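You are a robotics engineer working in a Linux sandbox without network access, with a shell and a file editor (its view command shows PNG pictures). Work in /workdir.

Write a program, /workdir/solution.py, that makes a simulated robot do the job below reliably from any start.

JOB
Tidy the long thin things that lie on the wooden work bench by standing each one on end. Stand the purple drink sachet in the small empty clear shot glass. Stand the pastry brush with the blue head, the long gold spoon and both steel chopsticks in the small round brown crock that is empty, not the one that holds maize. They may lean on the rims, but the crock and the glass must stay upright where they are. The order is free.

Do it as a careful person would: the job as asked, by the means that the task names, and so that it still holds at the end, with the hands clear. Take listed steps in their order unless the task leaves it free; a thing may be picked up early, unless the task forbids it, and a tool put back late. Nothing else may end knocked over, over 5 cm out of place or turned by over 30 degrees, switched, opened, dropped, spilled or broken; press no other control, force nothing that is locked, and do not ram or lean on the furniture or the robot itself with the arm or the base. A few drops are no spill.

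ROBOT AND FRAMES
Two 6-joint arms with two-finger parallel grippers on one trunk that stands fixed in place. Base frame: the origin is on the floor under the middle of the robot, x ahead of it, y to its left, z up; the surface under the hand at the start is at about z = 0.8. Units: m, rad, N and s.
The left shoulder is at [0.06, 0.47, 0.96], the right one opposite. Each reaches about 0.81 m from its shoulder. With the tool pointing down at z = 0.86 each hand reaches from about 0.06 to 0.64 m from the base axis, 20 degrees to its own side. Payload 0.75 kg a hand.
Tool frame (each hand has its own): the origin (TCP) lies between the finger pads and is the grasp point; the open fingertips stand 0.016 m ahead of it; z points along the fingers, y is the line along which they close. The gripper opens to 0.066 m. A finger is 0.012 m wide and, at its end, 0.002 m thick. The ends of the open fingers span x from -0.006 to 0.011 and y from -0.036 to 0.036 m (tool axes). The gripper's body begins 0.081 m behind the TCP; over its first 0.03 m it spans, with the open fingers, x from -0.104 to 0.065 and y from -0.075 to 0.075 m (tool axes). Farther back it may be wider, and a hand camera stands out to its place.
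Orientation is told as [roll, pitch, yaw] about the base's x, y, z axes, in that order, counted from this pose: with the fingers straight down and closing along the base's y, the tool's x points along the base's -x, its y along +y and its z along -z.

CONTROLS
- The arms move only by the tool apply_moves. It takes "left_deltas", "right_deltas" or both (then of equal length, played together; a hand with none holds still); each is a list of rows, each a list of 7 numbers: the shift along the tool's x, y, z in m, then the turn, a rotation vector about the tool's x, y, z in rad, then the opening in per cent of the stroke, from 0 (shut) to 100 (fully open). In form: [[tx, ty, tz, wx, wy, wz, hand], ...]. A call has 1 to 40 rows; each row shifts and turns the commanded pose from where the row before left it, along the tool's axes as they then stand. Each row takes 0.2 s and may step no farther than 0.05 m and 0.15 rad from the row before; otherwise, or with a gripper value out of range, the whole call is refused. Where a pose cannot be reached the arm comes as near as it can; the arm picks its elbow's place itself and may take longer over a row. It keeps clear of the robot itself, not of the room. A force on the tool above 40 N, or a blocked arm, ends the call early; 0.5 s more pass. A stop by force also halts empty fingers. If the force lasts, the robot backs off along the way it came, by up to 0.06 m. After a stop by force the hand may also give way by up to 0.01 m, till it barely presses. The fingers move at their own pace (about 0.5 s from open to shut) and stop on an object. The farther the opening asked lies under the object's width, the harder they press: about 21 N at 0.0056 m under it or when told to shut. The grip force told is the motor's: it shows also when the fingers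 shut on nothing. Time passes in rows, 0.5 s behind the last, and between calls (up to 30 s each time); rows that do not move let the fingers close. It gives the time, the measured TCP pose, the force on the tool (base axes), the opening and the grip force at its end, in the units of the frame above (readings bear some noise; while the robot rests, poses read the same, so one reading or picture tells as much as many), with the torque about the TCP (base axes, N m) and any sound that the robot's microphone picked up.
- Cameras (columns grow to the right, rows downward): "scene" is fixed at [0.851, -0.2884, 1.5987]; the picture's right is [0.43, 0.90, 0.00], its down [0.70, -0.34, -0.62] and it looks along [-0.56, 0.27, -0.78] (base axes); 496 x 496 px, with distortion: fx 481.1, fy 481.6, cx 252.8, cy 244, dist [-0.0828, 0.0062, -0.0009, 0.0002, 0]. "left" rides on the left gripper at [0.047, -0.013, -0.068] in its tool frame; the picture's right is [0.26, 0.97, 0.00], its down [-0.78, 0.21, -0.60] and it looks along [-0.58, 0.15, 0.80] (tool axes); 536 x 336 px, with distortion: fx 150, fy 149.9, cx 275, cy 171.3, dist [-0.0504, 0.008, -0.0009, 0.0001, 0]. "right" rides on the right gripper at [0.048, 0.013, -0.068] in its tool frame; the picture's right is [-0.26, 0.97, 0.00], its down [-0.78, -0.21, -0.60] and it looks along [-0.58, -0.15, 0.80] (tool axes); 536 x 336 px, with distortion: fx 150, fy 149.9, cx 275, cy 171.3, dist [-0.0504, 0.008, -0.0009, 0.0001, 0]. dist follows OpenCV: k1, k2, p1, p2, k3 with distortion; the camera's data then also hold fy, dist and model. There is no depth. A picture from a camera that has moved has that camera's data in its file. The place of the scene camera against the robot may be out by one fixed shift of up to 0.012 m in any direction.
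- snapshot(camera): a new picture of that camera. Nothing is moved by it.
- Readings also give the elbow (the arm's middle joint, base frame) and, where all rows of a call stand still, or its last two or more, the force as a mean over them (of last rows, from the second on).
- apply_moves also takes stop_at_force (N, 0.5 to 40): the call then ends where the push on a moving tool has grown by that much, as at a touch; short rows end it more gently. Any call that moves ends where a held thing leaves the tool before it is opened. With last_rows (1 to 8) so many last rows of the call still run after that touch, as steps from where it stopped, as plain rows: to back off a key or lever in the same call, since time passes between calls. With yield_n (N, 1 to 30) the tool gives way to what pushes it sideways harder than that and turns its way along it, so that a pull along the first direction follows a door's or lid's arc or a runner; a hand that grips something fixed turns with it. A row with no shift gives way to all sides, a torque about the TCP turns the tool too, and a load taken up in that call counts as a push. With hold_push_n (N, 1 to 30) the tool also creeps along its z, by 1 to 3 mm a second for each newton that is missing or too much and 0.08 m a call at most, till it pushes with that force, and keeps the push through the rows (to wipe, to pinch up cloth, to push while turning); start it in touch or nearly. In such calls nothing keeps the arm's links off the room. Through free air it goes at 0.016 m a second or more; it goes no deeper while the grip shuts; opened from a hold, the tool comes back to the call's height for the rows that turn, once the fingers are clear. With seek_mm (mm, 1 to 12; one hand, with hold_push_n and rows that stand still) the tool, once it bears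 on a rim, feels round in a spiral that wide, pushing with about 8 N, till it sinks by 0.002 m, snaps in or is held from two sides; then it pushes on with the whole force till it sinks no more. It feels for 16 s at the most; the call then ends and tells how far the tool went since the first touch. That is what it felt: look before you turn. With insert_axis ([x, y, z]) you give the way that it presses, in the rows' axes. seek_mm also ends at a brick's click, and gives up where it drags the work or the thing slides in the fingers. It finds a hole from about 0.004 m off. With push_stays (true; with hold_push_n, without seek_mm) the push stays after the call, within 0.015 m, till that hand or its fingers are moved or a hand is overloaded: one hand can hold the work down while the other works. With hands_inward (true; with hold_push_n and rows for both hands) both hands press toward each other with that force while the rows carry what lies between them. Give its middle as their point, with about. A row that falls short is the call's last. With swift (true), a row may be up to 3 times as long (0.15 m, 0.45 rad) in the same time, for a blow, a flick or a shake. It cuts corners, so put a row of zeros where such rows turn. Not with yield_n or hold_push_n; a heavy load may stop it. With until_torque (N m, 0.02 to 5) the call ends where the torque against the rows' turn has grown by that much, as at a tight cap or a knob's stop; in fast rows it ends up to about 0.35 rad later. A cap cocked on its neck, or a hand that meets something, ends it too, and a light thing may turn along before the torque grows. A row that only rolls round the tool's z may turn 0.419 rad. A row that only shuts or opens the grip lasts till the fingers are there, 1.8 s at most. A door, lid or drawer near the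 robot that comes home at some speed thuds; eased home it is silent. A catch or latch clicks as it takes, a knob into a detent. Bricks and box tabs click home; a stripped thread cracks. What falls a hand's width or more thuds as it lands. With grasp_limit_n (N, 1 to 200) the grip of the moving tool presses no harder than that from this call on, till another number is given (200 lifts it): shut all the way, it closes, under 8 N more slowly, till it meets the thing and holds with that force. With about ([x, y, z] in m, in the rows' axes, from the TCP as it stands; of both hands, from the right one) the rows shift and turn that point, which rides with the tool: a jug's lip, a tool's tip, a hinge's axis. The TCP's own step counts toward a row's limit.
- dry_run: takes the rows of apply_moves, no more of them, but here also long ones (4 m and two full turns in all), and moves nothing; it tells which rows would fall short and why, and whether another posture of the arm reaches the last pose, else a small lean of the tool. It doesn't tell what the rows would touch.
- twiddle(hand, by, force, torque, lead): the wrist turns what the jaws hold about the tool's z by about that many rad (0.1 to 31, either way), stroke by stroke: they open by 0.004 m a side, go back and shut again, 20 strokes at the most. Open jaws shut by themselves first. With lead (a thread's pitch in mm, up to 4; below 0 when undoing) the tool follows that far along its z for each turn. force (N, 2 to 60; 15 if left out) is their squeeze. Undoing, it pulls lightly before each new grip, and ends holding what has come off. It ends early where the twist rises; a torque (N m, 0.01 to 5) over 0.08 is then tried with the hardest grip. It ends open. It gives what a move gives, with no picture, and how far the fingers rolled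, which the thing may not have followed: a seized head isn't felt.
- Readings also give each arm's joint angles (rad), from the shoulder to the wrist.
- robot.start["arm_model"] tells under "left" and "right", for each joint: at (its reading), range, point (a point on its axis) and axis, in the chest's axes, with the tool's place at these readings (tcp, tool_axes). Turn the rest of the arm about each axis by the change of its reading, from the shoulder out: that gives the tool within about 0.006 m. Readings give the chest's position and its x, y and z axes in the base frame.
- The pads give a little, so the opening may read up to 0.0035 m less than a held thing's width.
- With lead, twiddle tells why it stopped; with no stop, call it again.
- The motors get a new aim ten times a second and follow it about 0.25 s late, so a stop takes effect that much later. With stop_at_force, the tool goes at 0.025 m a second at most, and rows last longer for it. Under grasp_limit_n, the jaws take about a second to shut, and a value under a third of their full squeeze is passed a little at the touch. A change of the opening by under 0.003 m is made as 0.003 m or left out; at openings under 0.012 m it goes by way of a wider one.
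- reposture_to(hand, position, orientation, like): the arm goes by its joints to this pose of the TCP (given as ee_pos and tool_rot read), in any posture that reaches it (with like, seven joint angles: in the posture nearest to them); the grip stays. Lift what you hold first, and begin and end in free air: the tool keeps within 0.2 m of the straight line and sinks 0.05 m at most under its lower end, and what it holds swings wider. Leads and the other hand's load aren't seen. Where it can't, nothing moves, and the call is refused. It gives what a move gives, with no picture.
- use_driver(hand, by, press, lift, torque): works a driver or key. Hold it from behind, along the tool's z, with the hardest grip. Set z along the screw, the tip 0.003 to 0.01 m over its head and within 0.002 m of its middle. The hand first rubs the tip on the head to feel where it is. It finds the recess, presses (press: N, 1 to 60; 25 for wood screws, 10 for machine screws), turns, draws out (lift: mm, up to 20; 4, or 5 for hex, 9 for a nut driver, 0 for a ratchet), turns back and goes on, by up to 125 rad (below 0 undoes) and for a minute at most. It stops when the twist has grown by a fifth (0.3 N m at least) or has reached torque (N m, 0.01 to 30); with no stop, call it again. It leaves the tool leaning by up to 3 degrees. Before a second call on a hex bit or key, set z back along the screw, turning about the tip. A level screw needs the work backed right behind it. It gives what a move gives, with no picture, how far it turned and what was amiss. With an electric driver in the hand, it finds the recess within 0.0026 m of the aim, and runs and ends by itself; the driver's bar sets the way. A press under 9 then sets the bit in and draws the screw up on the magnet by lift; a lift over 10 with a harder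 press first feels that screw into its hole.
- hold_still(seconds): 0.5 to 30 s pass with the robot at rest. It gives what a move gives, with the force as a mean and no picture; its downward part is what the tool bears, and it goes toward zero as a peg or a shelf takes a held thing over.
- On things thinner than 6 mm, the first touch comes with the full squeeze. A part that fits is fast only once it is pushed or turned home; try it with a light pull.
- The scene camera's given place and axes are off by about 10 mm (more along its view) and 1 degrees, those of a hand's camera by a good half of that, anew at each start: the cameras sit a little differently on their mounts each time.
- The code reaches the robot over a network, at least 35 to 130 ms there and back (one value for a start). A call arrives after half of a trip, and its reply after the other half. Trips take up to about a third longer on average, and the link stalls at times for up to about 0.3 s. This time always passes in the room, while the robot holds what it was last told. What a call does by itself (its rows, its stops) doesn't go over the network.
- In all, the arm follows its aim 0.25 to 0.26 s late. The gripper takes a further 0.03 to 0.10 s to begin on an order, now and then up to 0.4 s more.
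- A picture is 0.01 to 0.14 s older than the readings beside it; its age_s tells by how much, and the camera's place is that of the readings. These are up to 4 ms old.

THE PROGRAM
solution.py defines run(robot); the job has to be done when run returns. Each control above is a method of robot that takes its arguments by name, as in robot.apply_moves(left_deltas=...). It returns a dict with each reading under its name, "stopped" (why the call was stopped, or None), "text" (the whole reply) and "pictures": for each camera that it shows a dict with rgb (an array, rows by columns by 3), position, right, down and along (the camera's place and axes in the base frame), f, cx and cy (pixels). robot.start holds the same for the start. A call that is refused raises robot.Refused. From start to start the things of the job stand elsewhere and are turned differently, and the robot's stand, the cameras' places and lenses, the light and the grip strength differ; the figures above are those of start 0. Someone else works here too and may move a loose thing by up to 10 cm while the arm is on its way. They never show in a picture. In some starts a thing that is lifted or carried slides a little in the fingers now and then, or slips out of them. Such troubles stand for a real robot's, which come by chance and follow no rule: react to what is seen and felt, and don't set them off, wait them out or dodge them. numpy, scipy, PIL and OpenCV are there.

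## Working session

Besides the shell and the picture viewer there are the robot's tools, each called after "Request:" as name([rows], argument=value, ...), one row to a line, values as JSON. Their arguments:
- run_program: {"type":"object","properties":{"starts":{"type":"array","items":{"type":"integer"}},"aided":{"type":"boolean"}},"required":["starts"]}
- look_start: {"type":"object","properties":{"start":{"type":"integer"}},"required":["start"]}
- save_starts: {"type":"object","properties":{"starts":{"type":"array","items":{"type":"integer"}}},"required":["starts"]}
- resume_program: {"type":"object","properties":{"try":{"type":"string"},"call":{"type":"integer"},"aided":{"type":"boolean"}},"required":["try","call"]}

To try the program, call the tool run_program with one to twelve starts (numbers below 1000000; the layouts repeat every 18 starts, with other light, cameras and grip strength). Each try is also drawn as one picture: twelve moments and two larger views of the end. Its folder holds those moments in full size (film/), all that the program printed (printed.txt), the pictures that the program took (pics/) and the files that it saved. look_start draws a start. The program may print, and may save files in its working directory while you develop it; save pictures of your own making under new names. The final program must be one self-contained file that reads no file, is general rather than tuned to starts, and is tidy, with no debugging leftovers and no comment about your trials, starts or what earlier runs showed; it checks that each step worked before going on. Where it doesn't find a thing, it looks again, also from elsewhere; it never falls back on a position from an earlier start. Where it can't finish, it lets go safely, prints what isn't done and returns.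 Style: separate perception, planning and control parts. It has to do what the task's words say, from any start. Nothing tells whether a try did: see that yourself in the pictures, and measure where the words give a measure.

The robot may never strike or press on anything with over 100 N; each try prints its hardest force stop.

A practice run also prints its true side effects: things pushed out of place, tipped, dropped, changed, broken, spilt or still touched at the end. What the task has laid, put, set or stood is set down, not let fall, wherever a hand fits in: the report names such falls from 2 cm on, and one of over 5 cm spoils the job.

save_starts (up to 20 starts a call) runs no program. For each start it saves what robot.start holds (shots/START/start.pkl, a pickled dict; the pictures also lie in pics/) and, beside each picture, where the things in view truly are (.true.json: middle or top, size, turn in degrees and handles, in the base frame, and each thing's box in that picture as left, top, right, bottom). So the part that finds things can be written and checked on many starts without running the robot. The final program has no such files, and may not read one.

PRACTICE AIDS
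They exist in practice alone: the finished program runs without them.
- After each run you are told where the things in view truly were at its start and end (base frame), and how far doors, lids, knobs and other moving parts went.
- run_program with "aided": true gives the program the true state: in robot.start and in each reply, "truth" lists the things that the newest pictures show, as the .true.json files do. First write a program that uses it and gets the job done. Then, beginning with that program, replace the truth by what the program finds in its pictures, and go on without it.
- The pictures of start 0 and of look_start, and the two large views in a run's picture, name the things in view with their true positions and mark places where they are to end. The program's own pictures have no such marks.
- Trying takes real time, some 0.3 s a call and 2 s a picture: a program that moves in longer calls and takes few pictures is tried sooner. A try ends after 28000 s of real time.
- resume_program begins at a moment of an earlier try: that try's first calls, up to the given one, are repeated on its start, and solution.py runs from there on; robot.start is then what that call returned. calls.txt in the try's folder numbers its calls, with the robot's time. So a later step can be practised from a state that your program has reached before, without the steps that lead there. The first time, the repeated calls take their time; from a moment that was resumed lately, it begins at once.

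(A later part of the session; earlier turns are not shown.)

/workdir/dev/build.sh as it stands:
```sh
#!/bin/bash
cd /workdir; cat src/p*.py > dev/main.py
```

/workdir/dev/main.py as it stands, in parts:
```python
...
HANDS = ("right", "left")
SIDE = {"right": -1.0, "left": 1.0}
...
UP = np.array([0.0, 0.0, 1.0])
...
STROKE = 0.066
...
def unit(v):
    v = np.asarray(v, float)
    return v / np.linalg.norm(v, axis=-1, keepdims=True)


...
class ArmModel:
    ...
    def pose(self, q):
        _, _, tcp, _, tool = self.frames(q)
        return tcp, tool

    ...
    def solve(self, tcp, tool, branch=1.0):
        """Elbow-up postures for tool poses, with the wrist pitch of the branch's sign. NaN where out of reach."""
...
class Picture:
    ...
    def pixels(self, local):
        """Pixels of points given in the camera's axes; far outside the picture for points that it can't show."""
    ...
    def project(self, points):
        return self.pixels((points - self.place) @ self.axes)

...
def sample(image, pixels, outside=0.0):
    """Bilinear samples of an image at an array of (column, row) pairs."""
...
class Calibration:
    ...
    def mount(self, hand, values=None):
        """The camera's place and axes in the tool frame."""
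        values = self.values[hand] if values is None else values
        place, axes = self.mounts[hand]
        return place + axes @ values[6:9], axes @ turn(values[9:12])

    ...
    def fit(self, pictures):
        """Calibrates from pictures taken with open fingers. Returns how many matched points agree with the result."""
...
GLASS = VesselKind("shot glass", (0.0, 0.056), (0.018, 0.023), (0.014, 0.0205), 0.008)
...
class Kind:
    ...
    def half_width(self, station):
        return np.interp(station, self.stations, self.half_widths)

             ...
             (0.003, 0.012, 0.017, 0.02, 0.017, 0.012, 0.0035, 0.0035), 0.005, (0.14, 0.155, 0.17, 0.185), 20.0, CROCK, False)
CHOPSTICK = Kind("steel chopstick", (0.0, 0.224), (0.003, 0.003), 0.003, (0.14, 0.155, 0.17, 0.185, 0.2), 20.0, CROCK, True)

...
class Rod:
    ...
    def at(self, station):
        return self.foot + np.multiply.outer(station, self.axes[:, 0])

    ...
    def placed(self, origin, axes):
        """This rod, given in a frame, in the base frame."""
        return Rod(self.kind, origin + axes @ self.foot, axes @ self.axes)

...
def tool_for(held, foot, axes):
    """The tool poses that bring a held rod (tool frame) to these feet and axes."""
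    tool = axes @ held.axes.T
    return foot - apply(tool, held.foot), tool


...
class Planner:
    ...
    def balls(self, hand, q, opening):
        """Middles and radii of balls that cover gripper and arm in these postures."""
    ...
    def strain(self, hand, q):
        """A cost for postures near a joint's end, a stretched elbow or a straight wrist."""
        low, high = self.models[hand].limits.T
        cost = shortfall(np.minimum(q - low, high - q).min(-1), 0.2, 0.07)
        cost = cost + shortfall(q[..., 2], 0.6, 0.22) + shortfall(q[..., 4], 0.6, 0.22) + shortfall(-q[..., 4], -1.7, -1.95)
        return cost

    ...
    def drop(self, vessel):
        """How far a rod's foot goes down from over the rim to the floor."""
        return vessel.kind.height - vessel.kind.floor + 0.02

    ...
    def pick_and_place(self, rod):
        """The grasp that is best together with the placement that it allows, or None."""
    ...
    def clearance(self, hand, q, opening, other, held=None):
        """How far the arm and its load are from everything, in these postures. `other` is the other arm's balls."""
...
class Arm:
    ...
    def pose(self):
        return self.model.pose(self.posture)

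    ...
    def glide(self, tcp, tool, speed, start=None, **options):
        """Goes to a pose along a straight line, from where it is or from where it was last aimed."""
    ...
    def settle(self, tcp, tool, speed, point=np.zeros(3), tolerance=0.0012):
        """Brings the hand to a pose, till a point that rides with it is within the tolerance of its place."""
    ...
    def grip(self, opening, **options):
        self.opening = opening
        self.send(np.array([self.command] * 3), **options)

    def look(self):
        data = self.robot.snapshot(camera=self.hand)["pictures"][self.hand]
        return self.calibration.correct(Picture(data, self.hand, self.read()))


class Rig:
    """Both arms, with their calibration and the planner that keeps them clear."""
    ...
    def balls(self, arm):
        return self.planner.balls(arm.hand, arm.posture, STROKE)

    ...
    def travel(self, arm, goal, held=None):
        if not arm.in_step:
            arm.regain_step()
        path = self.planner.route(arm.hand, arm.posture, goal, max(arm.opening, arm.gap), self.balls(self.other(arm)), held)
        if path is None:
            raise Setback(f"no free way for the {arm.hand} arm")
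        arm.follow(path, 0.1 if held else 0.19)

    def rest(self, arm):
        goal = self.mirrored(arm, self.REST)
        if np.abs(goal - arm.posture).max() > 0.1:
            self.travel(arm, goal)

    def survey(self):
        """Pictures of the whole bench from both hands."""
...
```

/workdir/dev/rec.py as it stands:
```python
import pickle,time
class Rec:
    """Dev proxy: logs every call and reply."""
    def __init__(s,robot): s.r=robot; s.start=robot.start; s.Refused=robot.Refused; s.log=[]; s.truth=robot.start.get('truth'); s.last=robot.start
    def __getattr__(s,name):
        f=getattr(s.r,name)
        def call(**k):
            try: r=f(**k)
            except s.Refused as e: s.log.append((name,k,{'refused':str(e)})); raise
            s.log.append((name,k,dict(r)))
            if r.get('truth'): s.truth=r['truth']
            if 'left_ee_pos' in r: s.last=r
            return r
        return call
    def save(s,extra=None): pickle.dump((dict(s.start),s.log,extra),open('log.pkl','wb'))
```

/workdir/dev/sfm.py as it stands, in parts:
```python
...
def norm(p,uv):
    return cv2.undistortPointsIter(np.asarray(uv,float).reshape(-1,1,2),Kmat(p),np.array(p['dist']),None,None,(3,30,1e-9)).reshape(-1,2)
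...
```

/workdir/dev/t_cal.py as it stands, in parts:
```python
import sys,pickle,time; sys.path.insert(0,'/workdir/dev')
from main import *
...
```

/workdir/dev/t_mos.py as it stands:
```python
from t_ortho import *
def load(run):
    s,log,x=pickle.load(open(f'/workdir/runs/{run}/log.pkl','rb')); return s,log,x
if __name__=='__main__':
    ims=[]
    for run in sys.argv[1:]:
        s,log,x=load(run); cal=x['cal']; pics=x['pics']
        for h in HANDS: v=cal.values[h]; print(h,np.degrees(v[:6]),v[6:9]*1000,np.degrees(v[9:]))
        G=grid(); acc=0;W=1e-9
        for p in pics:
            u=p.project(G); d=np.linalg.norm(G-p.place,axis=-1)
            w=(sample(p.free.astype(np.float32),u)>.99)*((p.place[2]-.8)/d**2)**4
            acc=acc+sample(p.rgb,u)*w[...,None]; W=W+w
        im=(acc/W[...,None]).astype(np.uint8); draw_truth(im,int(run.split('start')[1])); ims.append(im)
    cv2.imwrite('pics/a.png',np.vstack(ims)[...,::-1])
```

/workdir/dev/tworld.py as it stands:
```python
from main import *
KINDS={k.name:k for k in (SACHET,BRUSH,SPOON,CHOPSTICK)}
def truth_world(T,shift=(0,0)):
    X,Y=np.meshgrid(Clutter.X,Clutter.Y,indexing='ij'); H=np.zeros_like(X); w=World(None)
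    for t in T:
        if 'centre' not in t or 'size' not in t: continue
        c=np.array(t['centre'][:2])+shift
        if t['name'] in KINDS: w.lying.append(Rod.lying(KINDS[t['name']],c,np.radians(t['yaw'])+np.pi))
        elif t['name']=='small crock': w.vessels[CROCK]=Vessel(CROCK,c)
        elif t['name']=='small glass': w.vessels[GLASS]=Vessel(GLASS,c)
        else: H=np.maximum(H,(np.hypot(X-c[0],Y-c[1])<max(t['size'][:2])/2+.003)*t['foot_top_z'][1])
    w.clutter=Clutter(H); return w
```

View /workdir/pics/a.png

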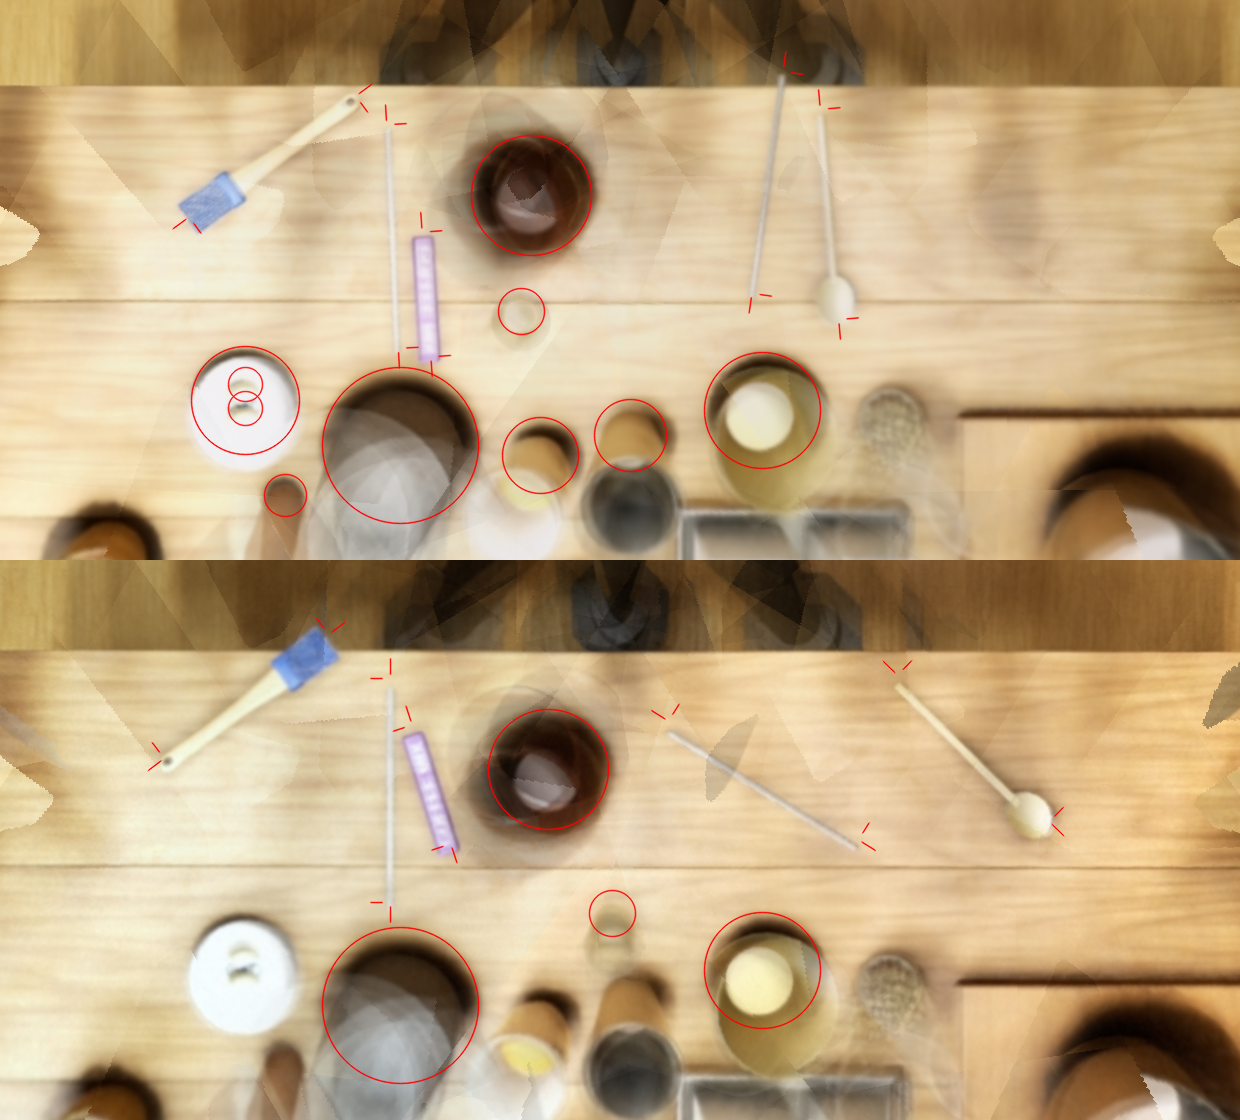

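View /workdir/pics/b.png

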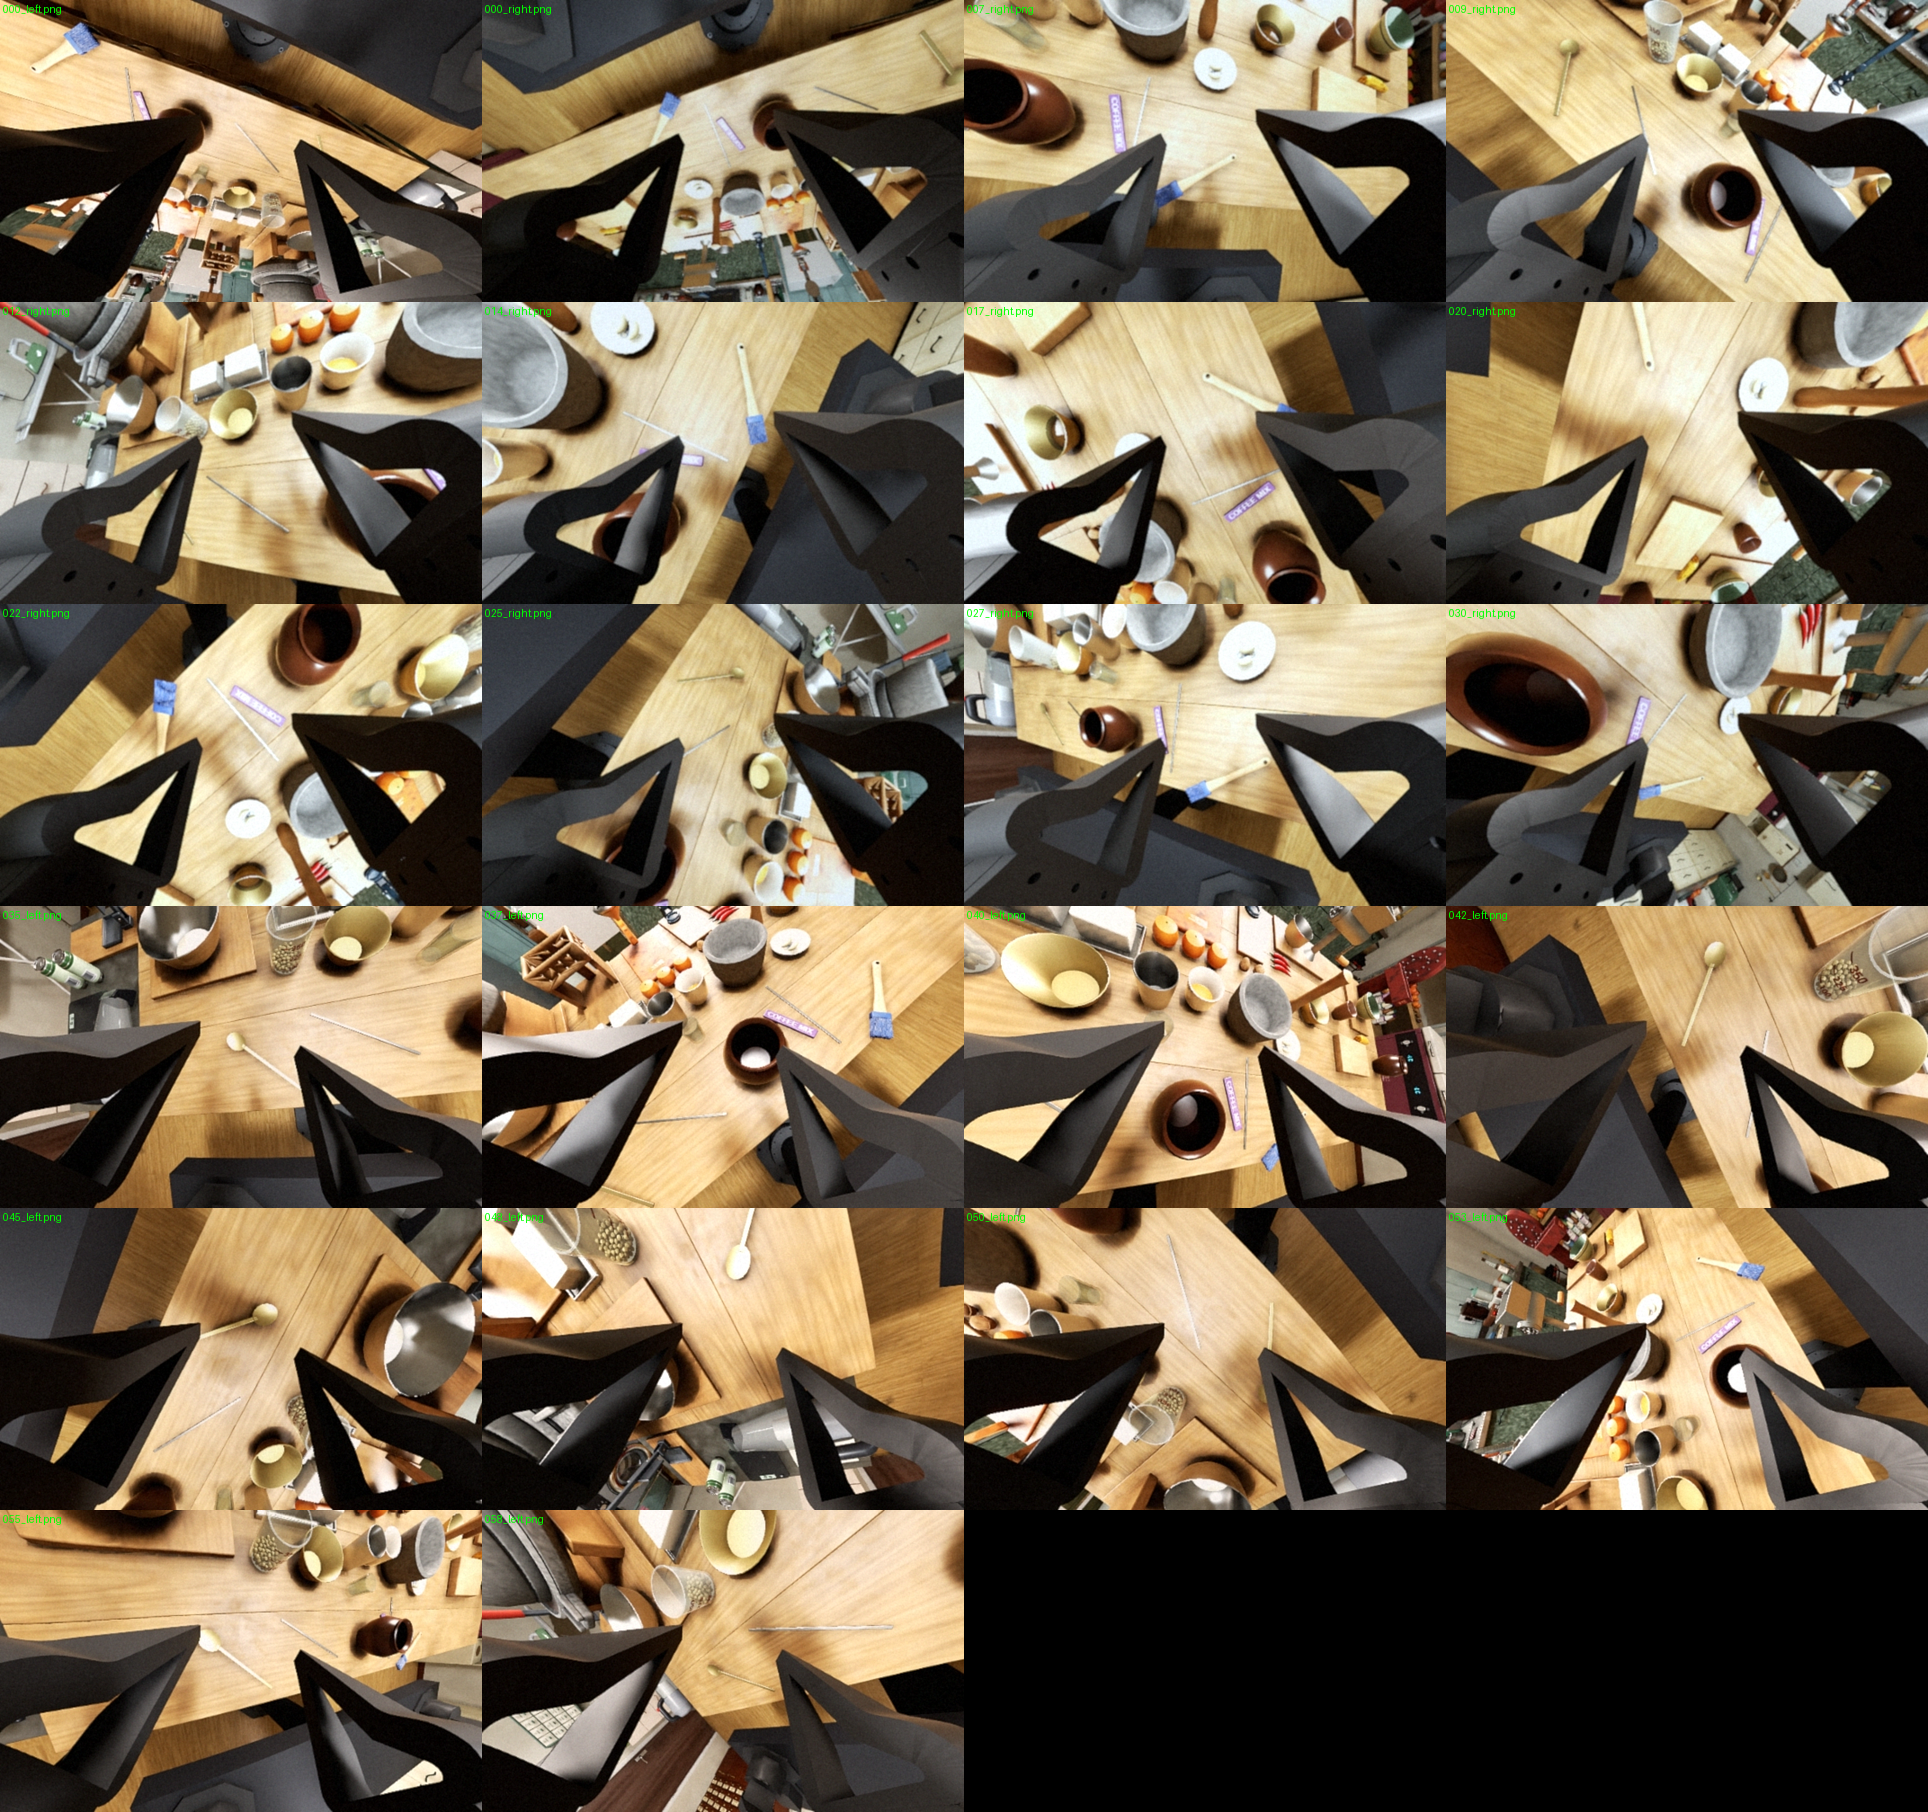

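```bash
cd /workdir; cat >> src/p5_plan.py <<'E'


class Viewfinder:
    """Picks postures from which one hand's camera sees given points well."""

    def __init__(self, planner, hand, mount, picture):
        self.planner, self.hand, self.picture = planner, hand, picture
        self.open = cv2.erode(picture.free.astype(np.float32), np.ones((15, 15)), borderValue=0)
        model, count = planner.models[hand], 300000
        tcp = planner.random.uniform([0.24, -0.2, 0.87], [0.62, 0.62, 1.14], (count, 3)) * [1, SIDE[hand], 1]
        tool = Rotation.from_quat(planner.random.normal(size=(count, 4))).as_matrix()
        q = model.solve(tcp, tool)
        good = (planner.strain(hand, q) < 0.5) & (tool[:, 2, 2] < 0.2)
        self.postures, self.places, self.axes = q[good], (tcp + tool @ mount[0])[good], (tool @ mount[1])[good]

    def choose(self, points, facing, count, start, other, taken=()):
        """Up to `count` postures that show the points from near, about along `facing` or against it, and from places
        that differ from each other and from those already taken. `other` holds the balls of the other arm."""
        rays = points - self.places[:, None]
        shown = (sample(self.open, self.picture.pixels(rays @ self.axes)) > 0.5).mean(1)
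        sight = unit(rays.mean(1))
        distance = np.maximum(np.linalg.norm(rays, axis=-1).mean(1), 0.16)
        merit = shown ** 6 * (0.35 + np.abs(sight @ facing)) / distance
        chosen, sights = [], [unit(points.mean(0) - place) for place in taken]
        for _ in range(count):
            novel = np.min([np.ones(len(sight))] + [np.linalg.norm(sight - old, axis=1) / 0.45 for old in sights], 0)
            score = merit * novel / (1 + 0.07 * np.abs(self.postures - start).sum(1))
            ranking = np.argsort(-score)[:4000]
            for best in np.split(ranking, 10):
                score[best] *= self.unhindered(best, points, other)
                if score[best].max() > 0:
                    break
            else:
                break
            k = best[score[best].argmax()]
            start = self.postures[k]
            chosen.append(start)
            sights.append(sight[k])
        return chosen

    def unhindered(self, which, points, other):
        """Zero for postures that are not free, and else less than one by how much of the view is hidden."""
        free = self.planner.clearance(self.hand, self.postures[which], STROKE, other) > 0.03
        lines = points[:, None] + (self.places[which, None] - points)[:, :, None] * np.linspace(0.12, 0.85, 8)[:, None]
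        arm = (spatial.distance.cdist(lines.reshape(-1, 3), other[0]) - other[1]).min(1).reshape(lines.shape[:-1])
        hidden = (np.minimum(self.planner.distance(lines), arm) <= 0.0).any(-1)
        return free * (1.001 - hidden.mean(1)) ** 4
E
cat >> src/p6_ctl.py <<'E'

    def calibrate(self, pictures):
        agreeing = self.calibration.fit(pictures)
        self.viewfinders = {hand: Viewfinder(self.planner, hand, self.calibration.mount(hand),
                                             next(p for p in pictures if p.hand == hand)) for hand in HANDS}
        return agreeing

    def view(self, arm, points, facing, count, taken=(), other=None):
        """Pictures of these points from up to `count` new places."""
        other = other or self.balls(self.other(arm))
        pictures = []
        for goal in self.viewfinders[arm.hand].choose(points, facing, count, arm.posture, other, [p.place for p in taken]):
            arm.opening = STROKE
            self.travel(arm, goal)
            pictures.append(arm.look())
        return pictures
E
cat > solution.py <<'E'
import sys; sys.path.insert(0,'/workdir/dev')
from main import *
from rec import Rec
from tworld import *
np.set_printoptions(precision=1,suppress=True,linewidth=170)
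SH=np.array([.005,0,0])
def run(robot):
    rb=Rec(robot); rig=Rig(rb); X=dict(cal=rig.calibration,ev=[])
    try: go(rb,rig,X)
    except Setback as e: print('SETBACK',e)
    finally: rb.save(X)
def go(rb,rig,X):
    T={}
    def learn():
        for t in rb.truth: T[(t['name'],t['name'] in('steel chopstick','garlic clove') and tuple(np.round(t['centre'],2)))]=t
    pics=X['pics']=rig.survey(); rig.calibrate(pics)
    for n,k,r in rb.log:
        if r.get('truth'): rb.truth=r['truth']; learn()
    w=truth_world(T.values(),SH[:2]); W=rig.world; W.clutter,W.vessels,W.lying=w.clutter,w.vessels,w.lying; P=rig.planner
    def rep(tag,rod):
        rb.snapshot(camera='scene')
        c=[t for t in rb.truth if t['name']==rod.kind.name]
        if not c: print('  ',tag,'unseen'); return
        t=min(c,key=lambda t:np.linalg.norm(t['centre']+SH-rod.middle)); A=rod.axes[:,0]
        print('  ',tag,'d',1000*(t['centre']+SH-rod.middle),'yaw',t['yaw'],'tilt',t['tilt'],t['foot_top_z'],'| exp yaw %.0f tilt %.0f foot %.3f'%(np.degrees(np.arctan2(-A[1],-A[0])),np.degrees(np.arcsin(A[2])),rod.foot[2]))
    g=W.vessels[GLASS]
    for arm in rig.arms.values():
        X['ev'].append(('glass',rig.view(arm,np.array([[*g.centre,.8],[*g.centre,.86]]),UP,3))); rig.rest(arm)
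    for rod in sorted(W.lying,key=lambda r:(list(KINDS).index(r.kind.name),r.foot[1])):
        g,p=P.pick_and_place(rod); arm=rig.arms[g.hand]; ob=rig.other(arm); v=W.vessels[rod.kind.home]; held=g.held
        print(rod.kind.name,g.hand,'side %+d tilt %.0f st %.3f'%(-np.sign(g.held.axes[0,0]),np.degrees(np.arcsin(-g.held.axes[2,0])),g.station))
        rig.rest(ob)
        X['ev'].append(('lying',rig.view(arm,rod.at(np.linspace(-.02,rod.kind.length+.02,5)),UP,2),rod))
        tcp,tool=tool_for(held,g.rod.foot,g.rod.axes)
        rig.travel(arm,arm.model.solve(tcp+P.HOVER*UP,tool)); X['ev'].append(('hover',[arm.look()],g))
        arm.opening=g.opening
        m=arm.settle(tcp+.025*UP,tool,.08); m2=arm.settle(tcp+.008*UP,tool,.04)
        last=tcp+.008*UP; o=[]
        for dz in np.arange(.004,-.0081,-.0015):
            arm.glide(tcp+dz*UP,tool,.03,start=last,free=False); last=tcp+dz*UP
            z=arm.pose[0][2]-tcp[2]; o.append('%.1f/%.1f/%.0f'%(dz*1000,z*1000,arm.reply[arm.hand+'_ft_force'][2]))
            if z-dz>.002: break
        print('   miss %.1f %.1f'%(m*1000,m2*1000),' '.join(o),(arm.pose[0]-tcp)*1000)
        arm.grip(0,grasp_limit_n=rod.kind.squeeze); arm.grip(0); print('   gap',arm.gap,arm.reply[arm.hand+'_grip_force'])
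        W.lying=[x for x in W.lying if x is not rod]
        X['ev'].append(('closed',[arm.look()],held,arm.pose))
        arm.glide(tcp+P.HOVER*UP,tool,.05); rep('lifted',held.placed(*arm.pose)); print('   gap',arm.gap)
        X['ev'].append(('lifted',[arm.look()],held,arm.pose))
        tcp,tool=tool_for(held,p.rod.foot,p.rod.axes); top=tcp+P.drop(v)*UP
        rig.travel(arm,arm.model.solve(top,tool),held); m=arm.settle(top,tool,.05,held.foot); now=held.placed(*arm.pose); rep('over',now)
        X['ev'].append(('over',[arm.look()],held,arm.pose))
        b=[P.balls(arm.hand,arm.model.solve(x,tool),.04) for x in(top,tcp,tcp-P.RETREAT*tool[:,2])]; b=(np.vstack([x[0] for x in b]),np.concatenate([x[1] for x in b]))
        W.standing.append(now)
        vs=rig.view(ob,np.vstack([now.at(np.array([0,.3,.55])*rod.kind.length),[*v.centre,.8+v.kind.height]]),tool[:,1],3,other=b); X['ev'].append(('held',vs,held,arm.pose,rb.truth))
        W.standing.pop()
        for sh in(.75,.35,0): m=arm.settle(tcp+sh*P.drop(v)*UP,tool,.04,held.foot,.002)
        rep('down %.1f'%(m*1000),held.placed(*arm.pose)); X['ev'].append(('down',[ob.look()],held,arm.pose))
        arm.grip(2*rod.kind.half_width(g.station)+P.RELEASE_GAP); arm.glide(tcp-P.RETREAT*tool[:,2],tool,.04); rep('free',p.rod)
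        W.standing.append(p.rod); X['ev'].append(('free',[ob.look()],p.rod,None,rb.truth))
        rig.rest(ob)
    for arm in rig.arms.values(): rig.rest(arm)
    for r in W.standing: rep('end '+r.kind.name,r)
E
sh dev/build.sh
```

```text
(no output)
```

Request:
run_program(starts=[0], aided=true)

```text
start 0: the program ran to its end; ended at 534 s after 316 calls; force stops 0; side effects: none; picture: runs/007_start0/film.png
truly, at the start (base frame, m): drink sachet middle [0.514, -0.194, 0.804], turned 4.0 degrees; pastry brush middle [0.376, -0.348, 0.806], turned -54.0 degrees; long spoon middle [0.434, 0.209, 0.802], turned 5.0 degrees; steel chopstick middle [0.456, -0.228, 0.802], turned 3.0 degrees; steel chopstick middle [0.402, 0.147, 0.802], turned -8.0 degrees; small crock middle [0.415, -0.089, 0.851], turned -8.0 degrees; small glass middle [0.531, -0.099, 0.828], turned -3.0 degrees; garlic clove middle [0.604, -0.375, 0.81], turned 90.0 degrees; stone mortar middle [0.665, -0.22, 0.843], turned 90.0 degrees; side dish plate middle [0.62, -0.375, 0.81], turned 90.0 degrees; garlic clove middle [0.628, -0.375, 0.81], turned 90.0 degrees; wooden pestle middle [0.715, -0.335, 0.895], turned 90.0 degrees; tea cup middle [0.675, -0.08, 0.833], turned 90.0 degrees; rice wine bowl middle [0.63, 0.142, 0.823], turned 90.0 degrees; steel cup middle [0.655, 0.01, 0.839], turned 90.0 degrees
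truly, at the end (base frame, m): drink sachet middle [0.535, -0.082, 0.867], turned 73.0 degrees; pastry brush middle [0.448, -0.089, 0.904], turned 178.0 degrees; crock top [0.415, -0.089, 0.805], turned -8.0 degrees; long spoon middle [0.378, -0.086, 0.909], turned -4.0 degrees; steel chopstick middle [0.431, -0.06, 0.898], turned -117.0 degrees; steel chopstick middle [0.395, -0.053, 0.911], turned -74.0 degrees; garlic clove middle [0.604, -0.375, 0.81], turned 90.0 degrees
truly, parts that move: hand vacuum power button slides from 0 (shut) to 2 (open) mm: -0 at the start, -0 to -0 on the way, -0 at the end
3] yaw -55.0 tilt 0 [0.844, 0.856] | exp yaw -54 tilt 0 foot 0.850
   gap 0.0161
   over d [2.2 0.1 0.6] yaw 178.0 tilt 70 [0.925, 1.123] | exp yaw -180 tilt 71 foot 0.926
   down 1.0 d [ 1.  -0.3  0.6] yaw 178.0 tilt 70 [0.807, 1.005] | exp yaw 180 tilt 71 foot 0.808
   free d [ 4.5  1.  -3. ] yaw -180.0 tilt 69 [0.805, 1.001] | exp yaw -180 tilt 71 foot 0.809
long spoon left side -1 tilt 10 st 0.170
   miss 0.7 0.8 4.0/3.1/5 2.5/2.2/7 1.0/1.0/6 -0.5/0.4/10 -2.0/0.4/14 [0.4 0.8 0.4]
   gap 0.007 21.2
   lifted d [-0.1  0.9 -0.7] yaw 4.0 tilt 1 [0.841, 0.85] | exp yaw 5 tilt 0 foot 0.847
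   gap 0.007
   over d [0.8 1.6 0.9] yaw -1.0 tilt 101 [0.922, 1.13] | exp yaw -1 tilt 78 foot 0.922
   down 1.6 d [-0.6  0.4  1.3] yaw 1.0 tilt 101 [0.807, 1.016] | exp yaw 2 tilt 78 foot 0.807
   free d [-3.3  3.  -2.6] yaw -1.0 tilt 103 [0.804, 1.013] | exp yaw -0 tilt 78 foot 0.808
steel chopstick right side -1 tilt 40 st 0.185
   miss 1.1 1.4 4.0/4.3/4 2.5/2.5/5 1.0/2.4/5 -0.5/0.2/8 -2.0/0.2/14 [2.3 1.  0.2]
   gap 0.0046 21.1
   lifted d [-3.9 -0.3 -0.6] yaw 4.0 tilt 1 [0.842, 0.847] | exp yaw 3 tilt -0 foot 0.846
   gap 0.0046
   over d [3.2 0.8 4.5] yaw -119.0 tilt 75 [0.93, 1.147] | exp yaw -120 tilt 74 foot 0.927
   down 2.0 d [-3.  -3.6  7.4] yaw -127.0 tilt 69 [0.816, 1.026] | exp yaw -120 tilt 74 foot 0.806
   free d [ -2.2  -2.6 -17.1] yaw -117.0 tilt 55 [0.805, 0.991] | exp yaw -120 tilt 74 foot 0.807
steel chopstick left side +1 tilt 10 st 0.140
   miss 3.0 0.6 4.0/3.6/3 2.5/1.4/4 1.0/0.5/4 -0.5/0.5/7 -2.0/0.6/10 [-2.3  0.1  0.6]
   gap 0.0046 21.3
   lifted d [ 2.2  0.5 -0.6] yaw -8.0 tilt 0 [0.843, 0.847] | exp yaw -8 tilt 0 foot 0.846
   gap 0.0046
   over d [ 0.2  0.6 -1.5] yaw -61.0 tilt 102 [0.924, 1.144] | exp yaw -61 tilt 78 foot 0.926
   down 1.2 d [-0.6 -0.  -2.1] yaw -65.0 tilt 101 [0.805, 1.025] | exp yaw -61 tilt 78 foot 0.808
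   free d [-2.5  5.6 -5.9] yaw -74.0 tilt 109 [0.805, 1.017] | exp yaw -60 tilt 78 foot 0.808
   end drink sachet d [ 0.2  2.7 -4.1] yaw 73.0 tilt 67 [0.808, 0.926] | exp yaw -105 tilt 74 foot 0.811
   end pastry brush d [ 4.5  0.  -2. ] yaw 178.0 tilt 70 [0.805, 1.003] | exp yaw -180 tilt 71 foot 0.809
   end long spoon d [-3.3  3.  -1.6] yaw -4.0 tilt 102 [0.804, 1.013] | exp yaw -0 tilt 78 foot 0.808
   end steel chopstick d [ -2.2  -2.6 -17.1] yaw -117.0 tilt 55 [0.805, 0.991] | exp yaw -120 tilt 74 foot 0.807
   end steel chopstick d [-2.5  5.6 -5.9] yaw -74.0 tilt 109 [0.805, 1.017] | exp yaw -60 tilt 78 foot 0.808
```

View /workdir/runs/007_start0/film.png

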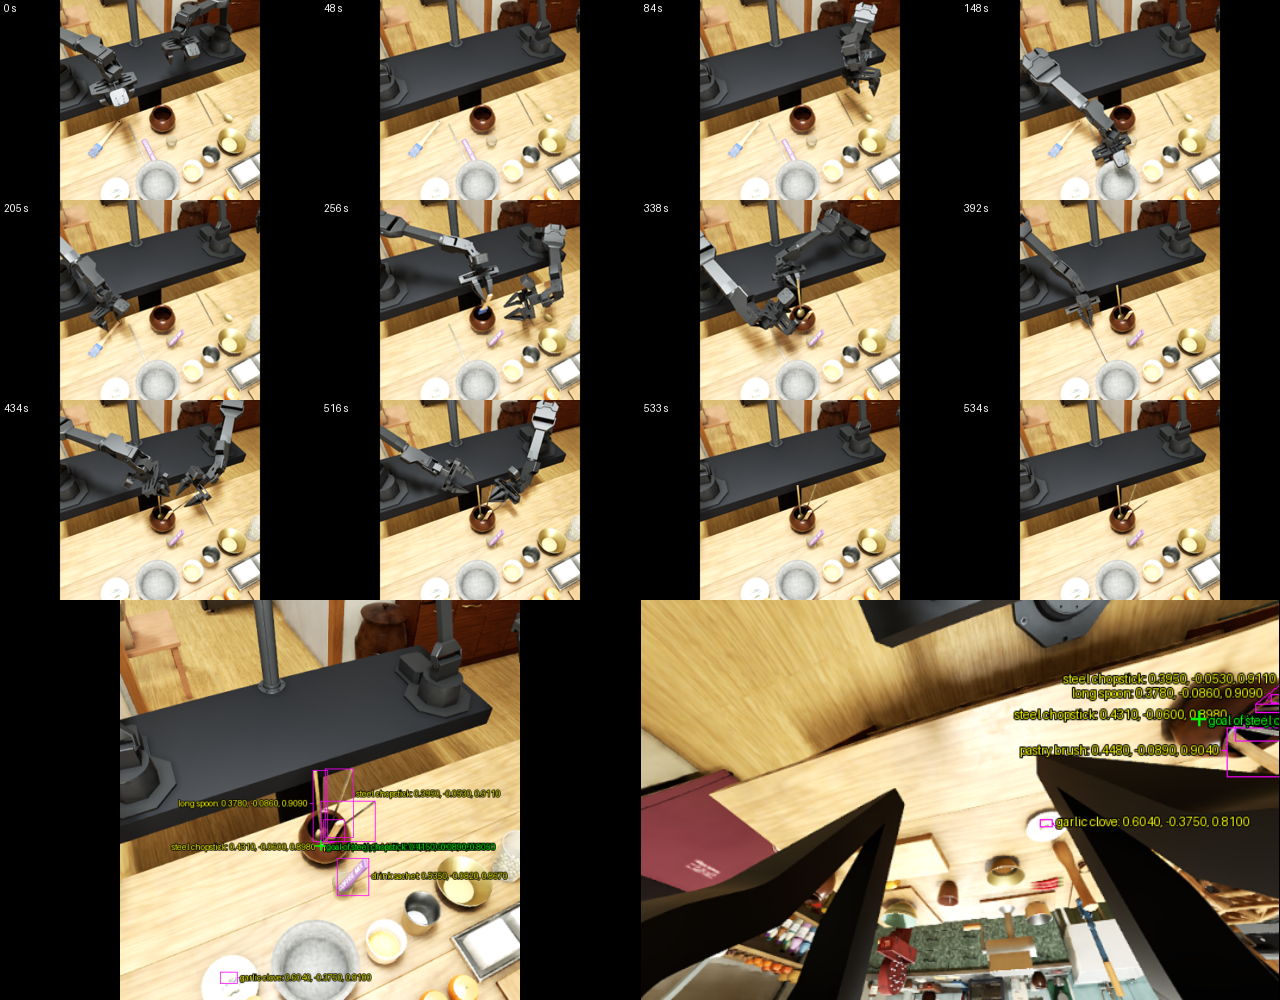

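```bash
cd /workdir; head -16 runs/007_start0/printed.txt; cat > dev/t_ev.py <<'E'
from t_mos import *
def draw_rod(im,p,rod,k=1,col=(0,255,0)):
    st=np.linspace(0,rod.kind.length,30)
    for sg in(-1,1):
        P=rod.at(st)+sg*(rod.kind.half_width(st)+.004)[:,None]*rod.axes[:,1]
        for u in p.project(P)[::3]:
            if u[0]>-1000: cv2.circle(im,(int((u[0]+.5)*k),int((u[1]+.5)*k)),1,col,-1)
def tile(ims,cols,out):
    h=max(i.shape[0] for i in ims);w=max(i.shape[1] for i in ims); M=np.zeros((-(-len(ims)//cols)*h,cols*w,3),np.uint8)
    for k,i in enumerate(ims): M[k//cols*h:k//cols*h+i.shape[0],k%cols*w:k%cols*w+i.shape[1]]=i
    cv2.imwrite(out,M[...,::-1])
if __name__=='__main__':
    s,log,x=load(sys.argv[1]); ims=[]
    for e in x['ev']:
        if e[0] in sys.argv[2].split(','):
            for p in e[1]:
                im=p.rgb.copy(); cv2.putText(im,e[0],(3,12),0,.45,(0,255,0)); ims.append(im)
                if e[0] in('held','down','closed','lifted','over'): draw_rod(im,p,e[2].placed(*e[3]))
    tile(ims,int(sys.argv[3]),sys.argv[4])
E
python3 dev/t_ev.py 007_start0 held,free 4 pics/a.png;python3 dev/t_ev.py 007_start0 hover,closed,over 3 pics/b.png
```

```text
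drink sachet right side +1 tilt -15 st 0.110
   miss 3.5 2.4 4.0/5.1/5 2.5/3.1/5 1.0/2.7/5 -0.5/0.5/6 -2.0/0.5/7 [ 1.6 -1.   0.5]
   gap 0.029 3.5
   lifted d [-2.1  0.4 -2.9] yaw 4.0 tilt 0 [0.84, 0.848] | exp yaw -176 tilt -0 foot 0.847
   gap 0.0204
   over d [ 2.   2.1 -3.8] yaw 74.0 tilt 74 [0.874, 0.997] | exp yaw -104 tilt 74 foot 0.879
   down 1.9 d [ 1.   1.7 -3.6] yaw 71.0 tilt 73 [0.808, 0.93] | exp yaw -106 tilt 74 foot 0.813
   free d [ 0.2  2.7 -4.1] yaw 73.0 tilt 67 [0.808, 0.926] | exp yaw -105 tilt 74 foot 0.811
pastry brush right side +1 tilt 10 st 0.155
   miss 2.9 0.3 4.0/3.8/4 2.5/2.2/6 1.0/1.2/6 -0.5/-0.2/8 -2.0/-0.1/12 -3.5/-0.1/19 [ 0.3  1.4 -0.1]
   gap 0.0161 21.2
   lifted d [ 0.6 -1.1 -0.3] yaw -55.0 tilt 0 [0.844, 0.856] | exp yaw -54 tilt 0 foot 0.850
   gap 0.0161
   over d [2.2 0.1 0.6] yaw 178.0 tilt 70 [0.925, 1.123] | exp yaw -180 tilt 71 foot 0.926
   down 1.0 d [ 1.  -0.3  0.6] yaw 178.0 tilt 70 [0.807, 1.005] | exp yaw 180 tilt 71 foot 0.808
   free d [ 4.5  1.  -3. ] yaw -180.0 tilt 69 [0.805, 1.001] | exp yaw -180 tilt 71 foot 0.809
```

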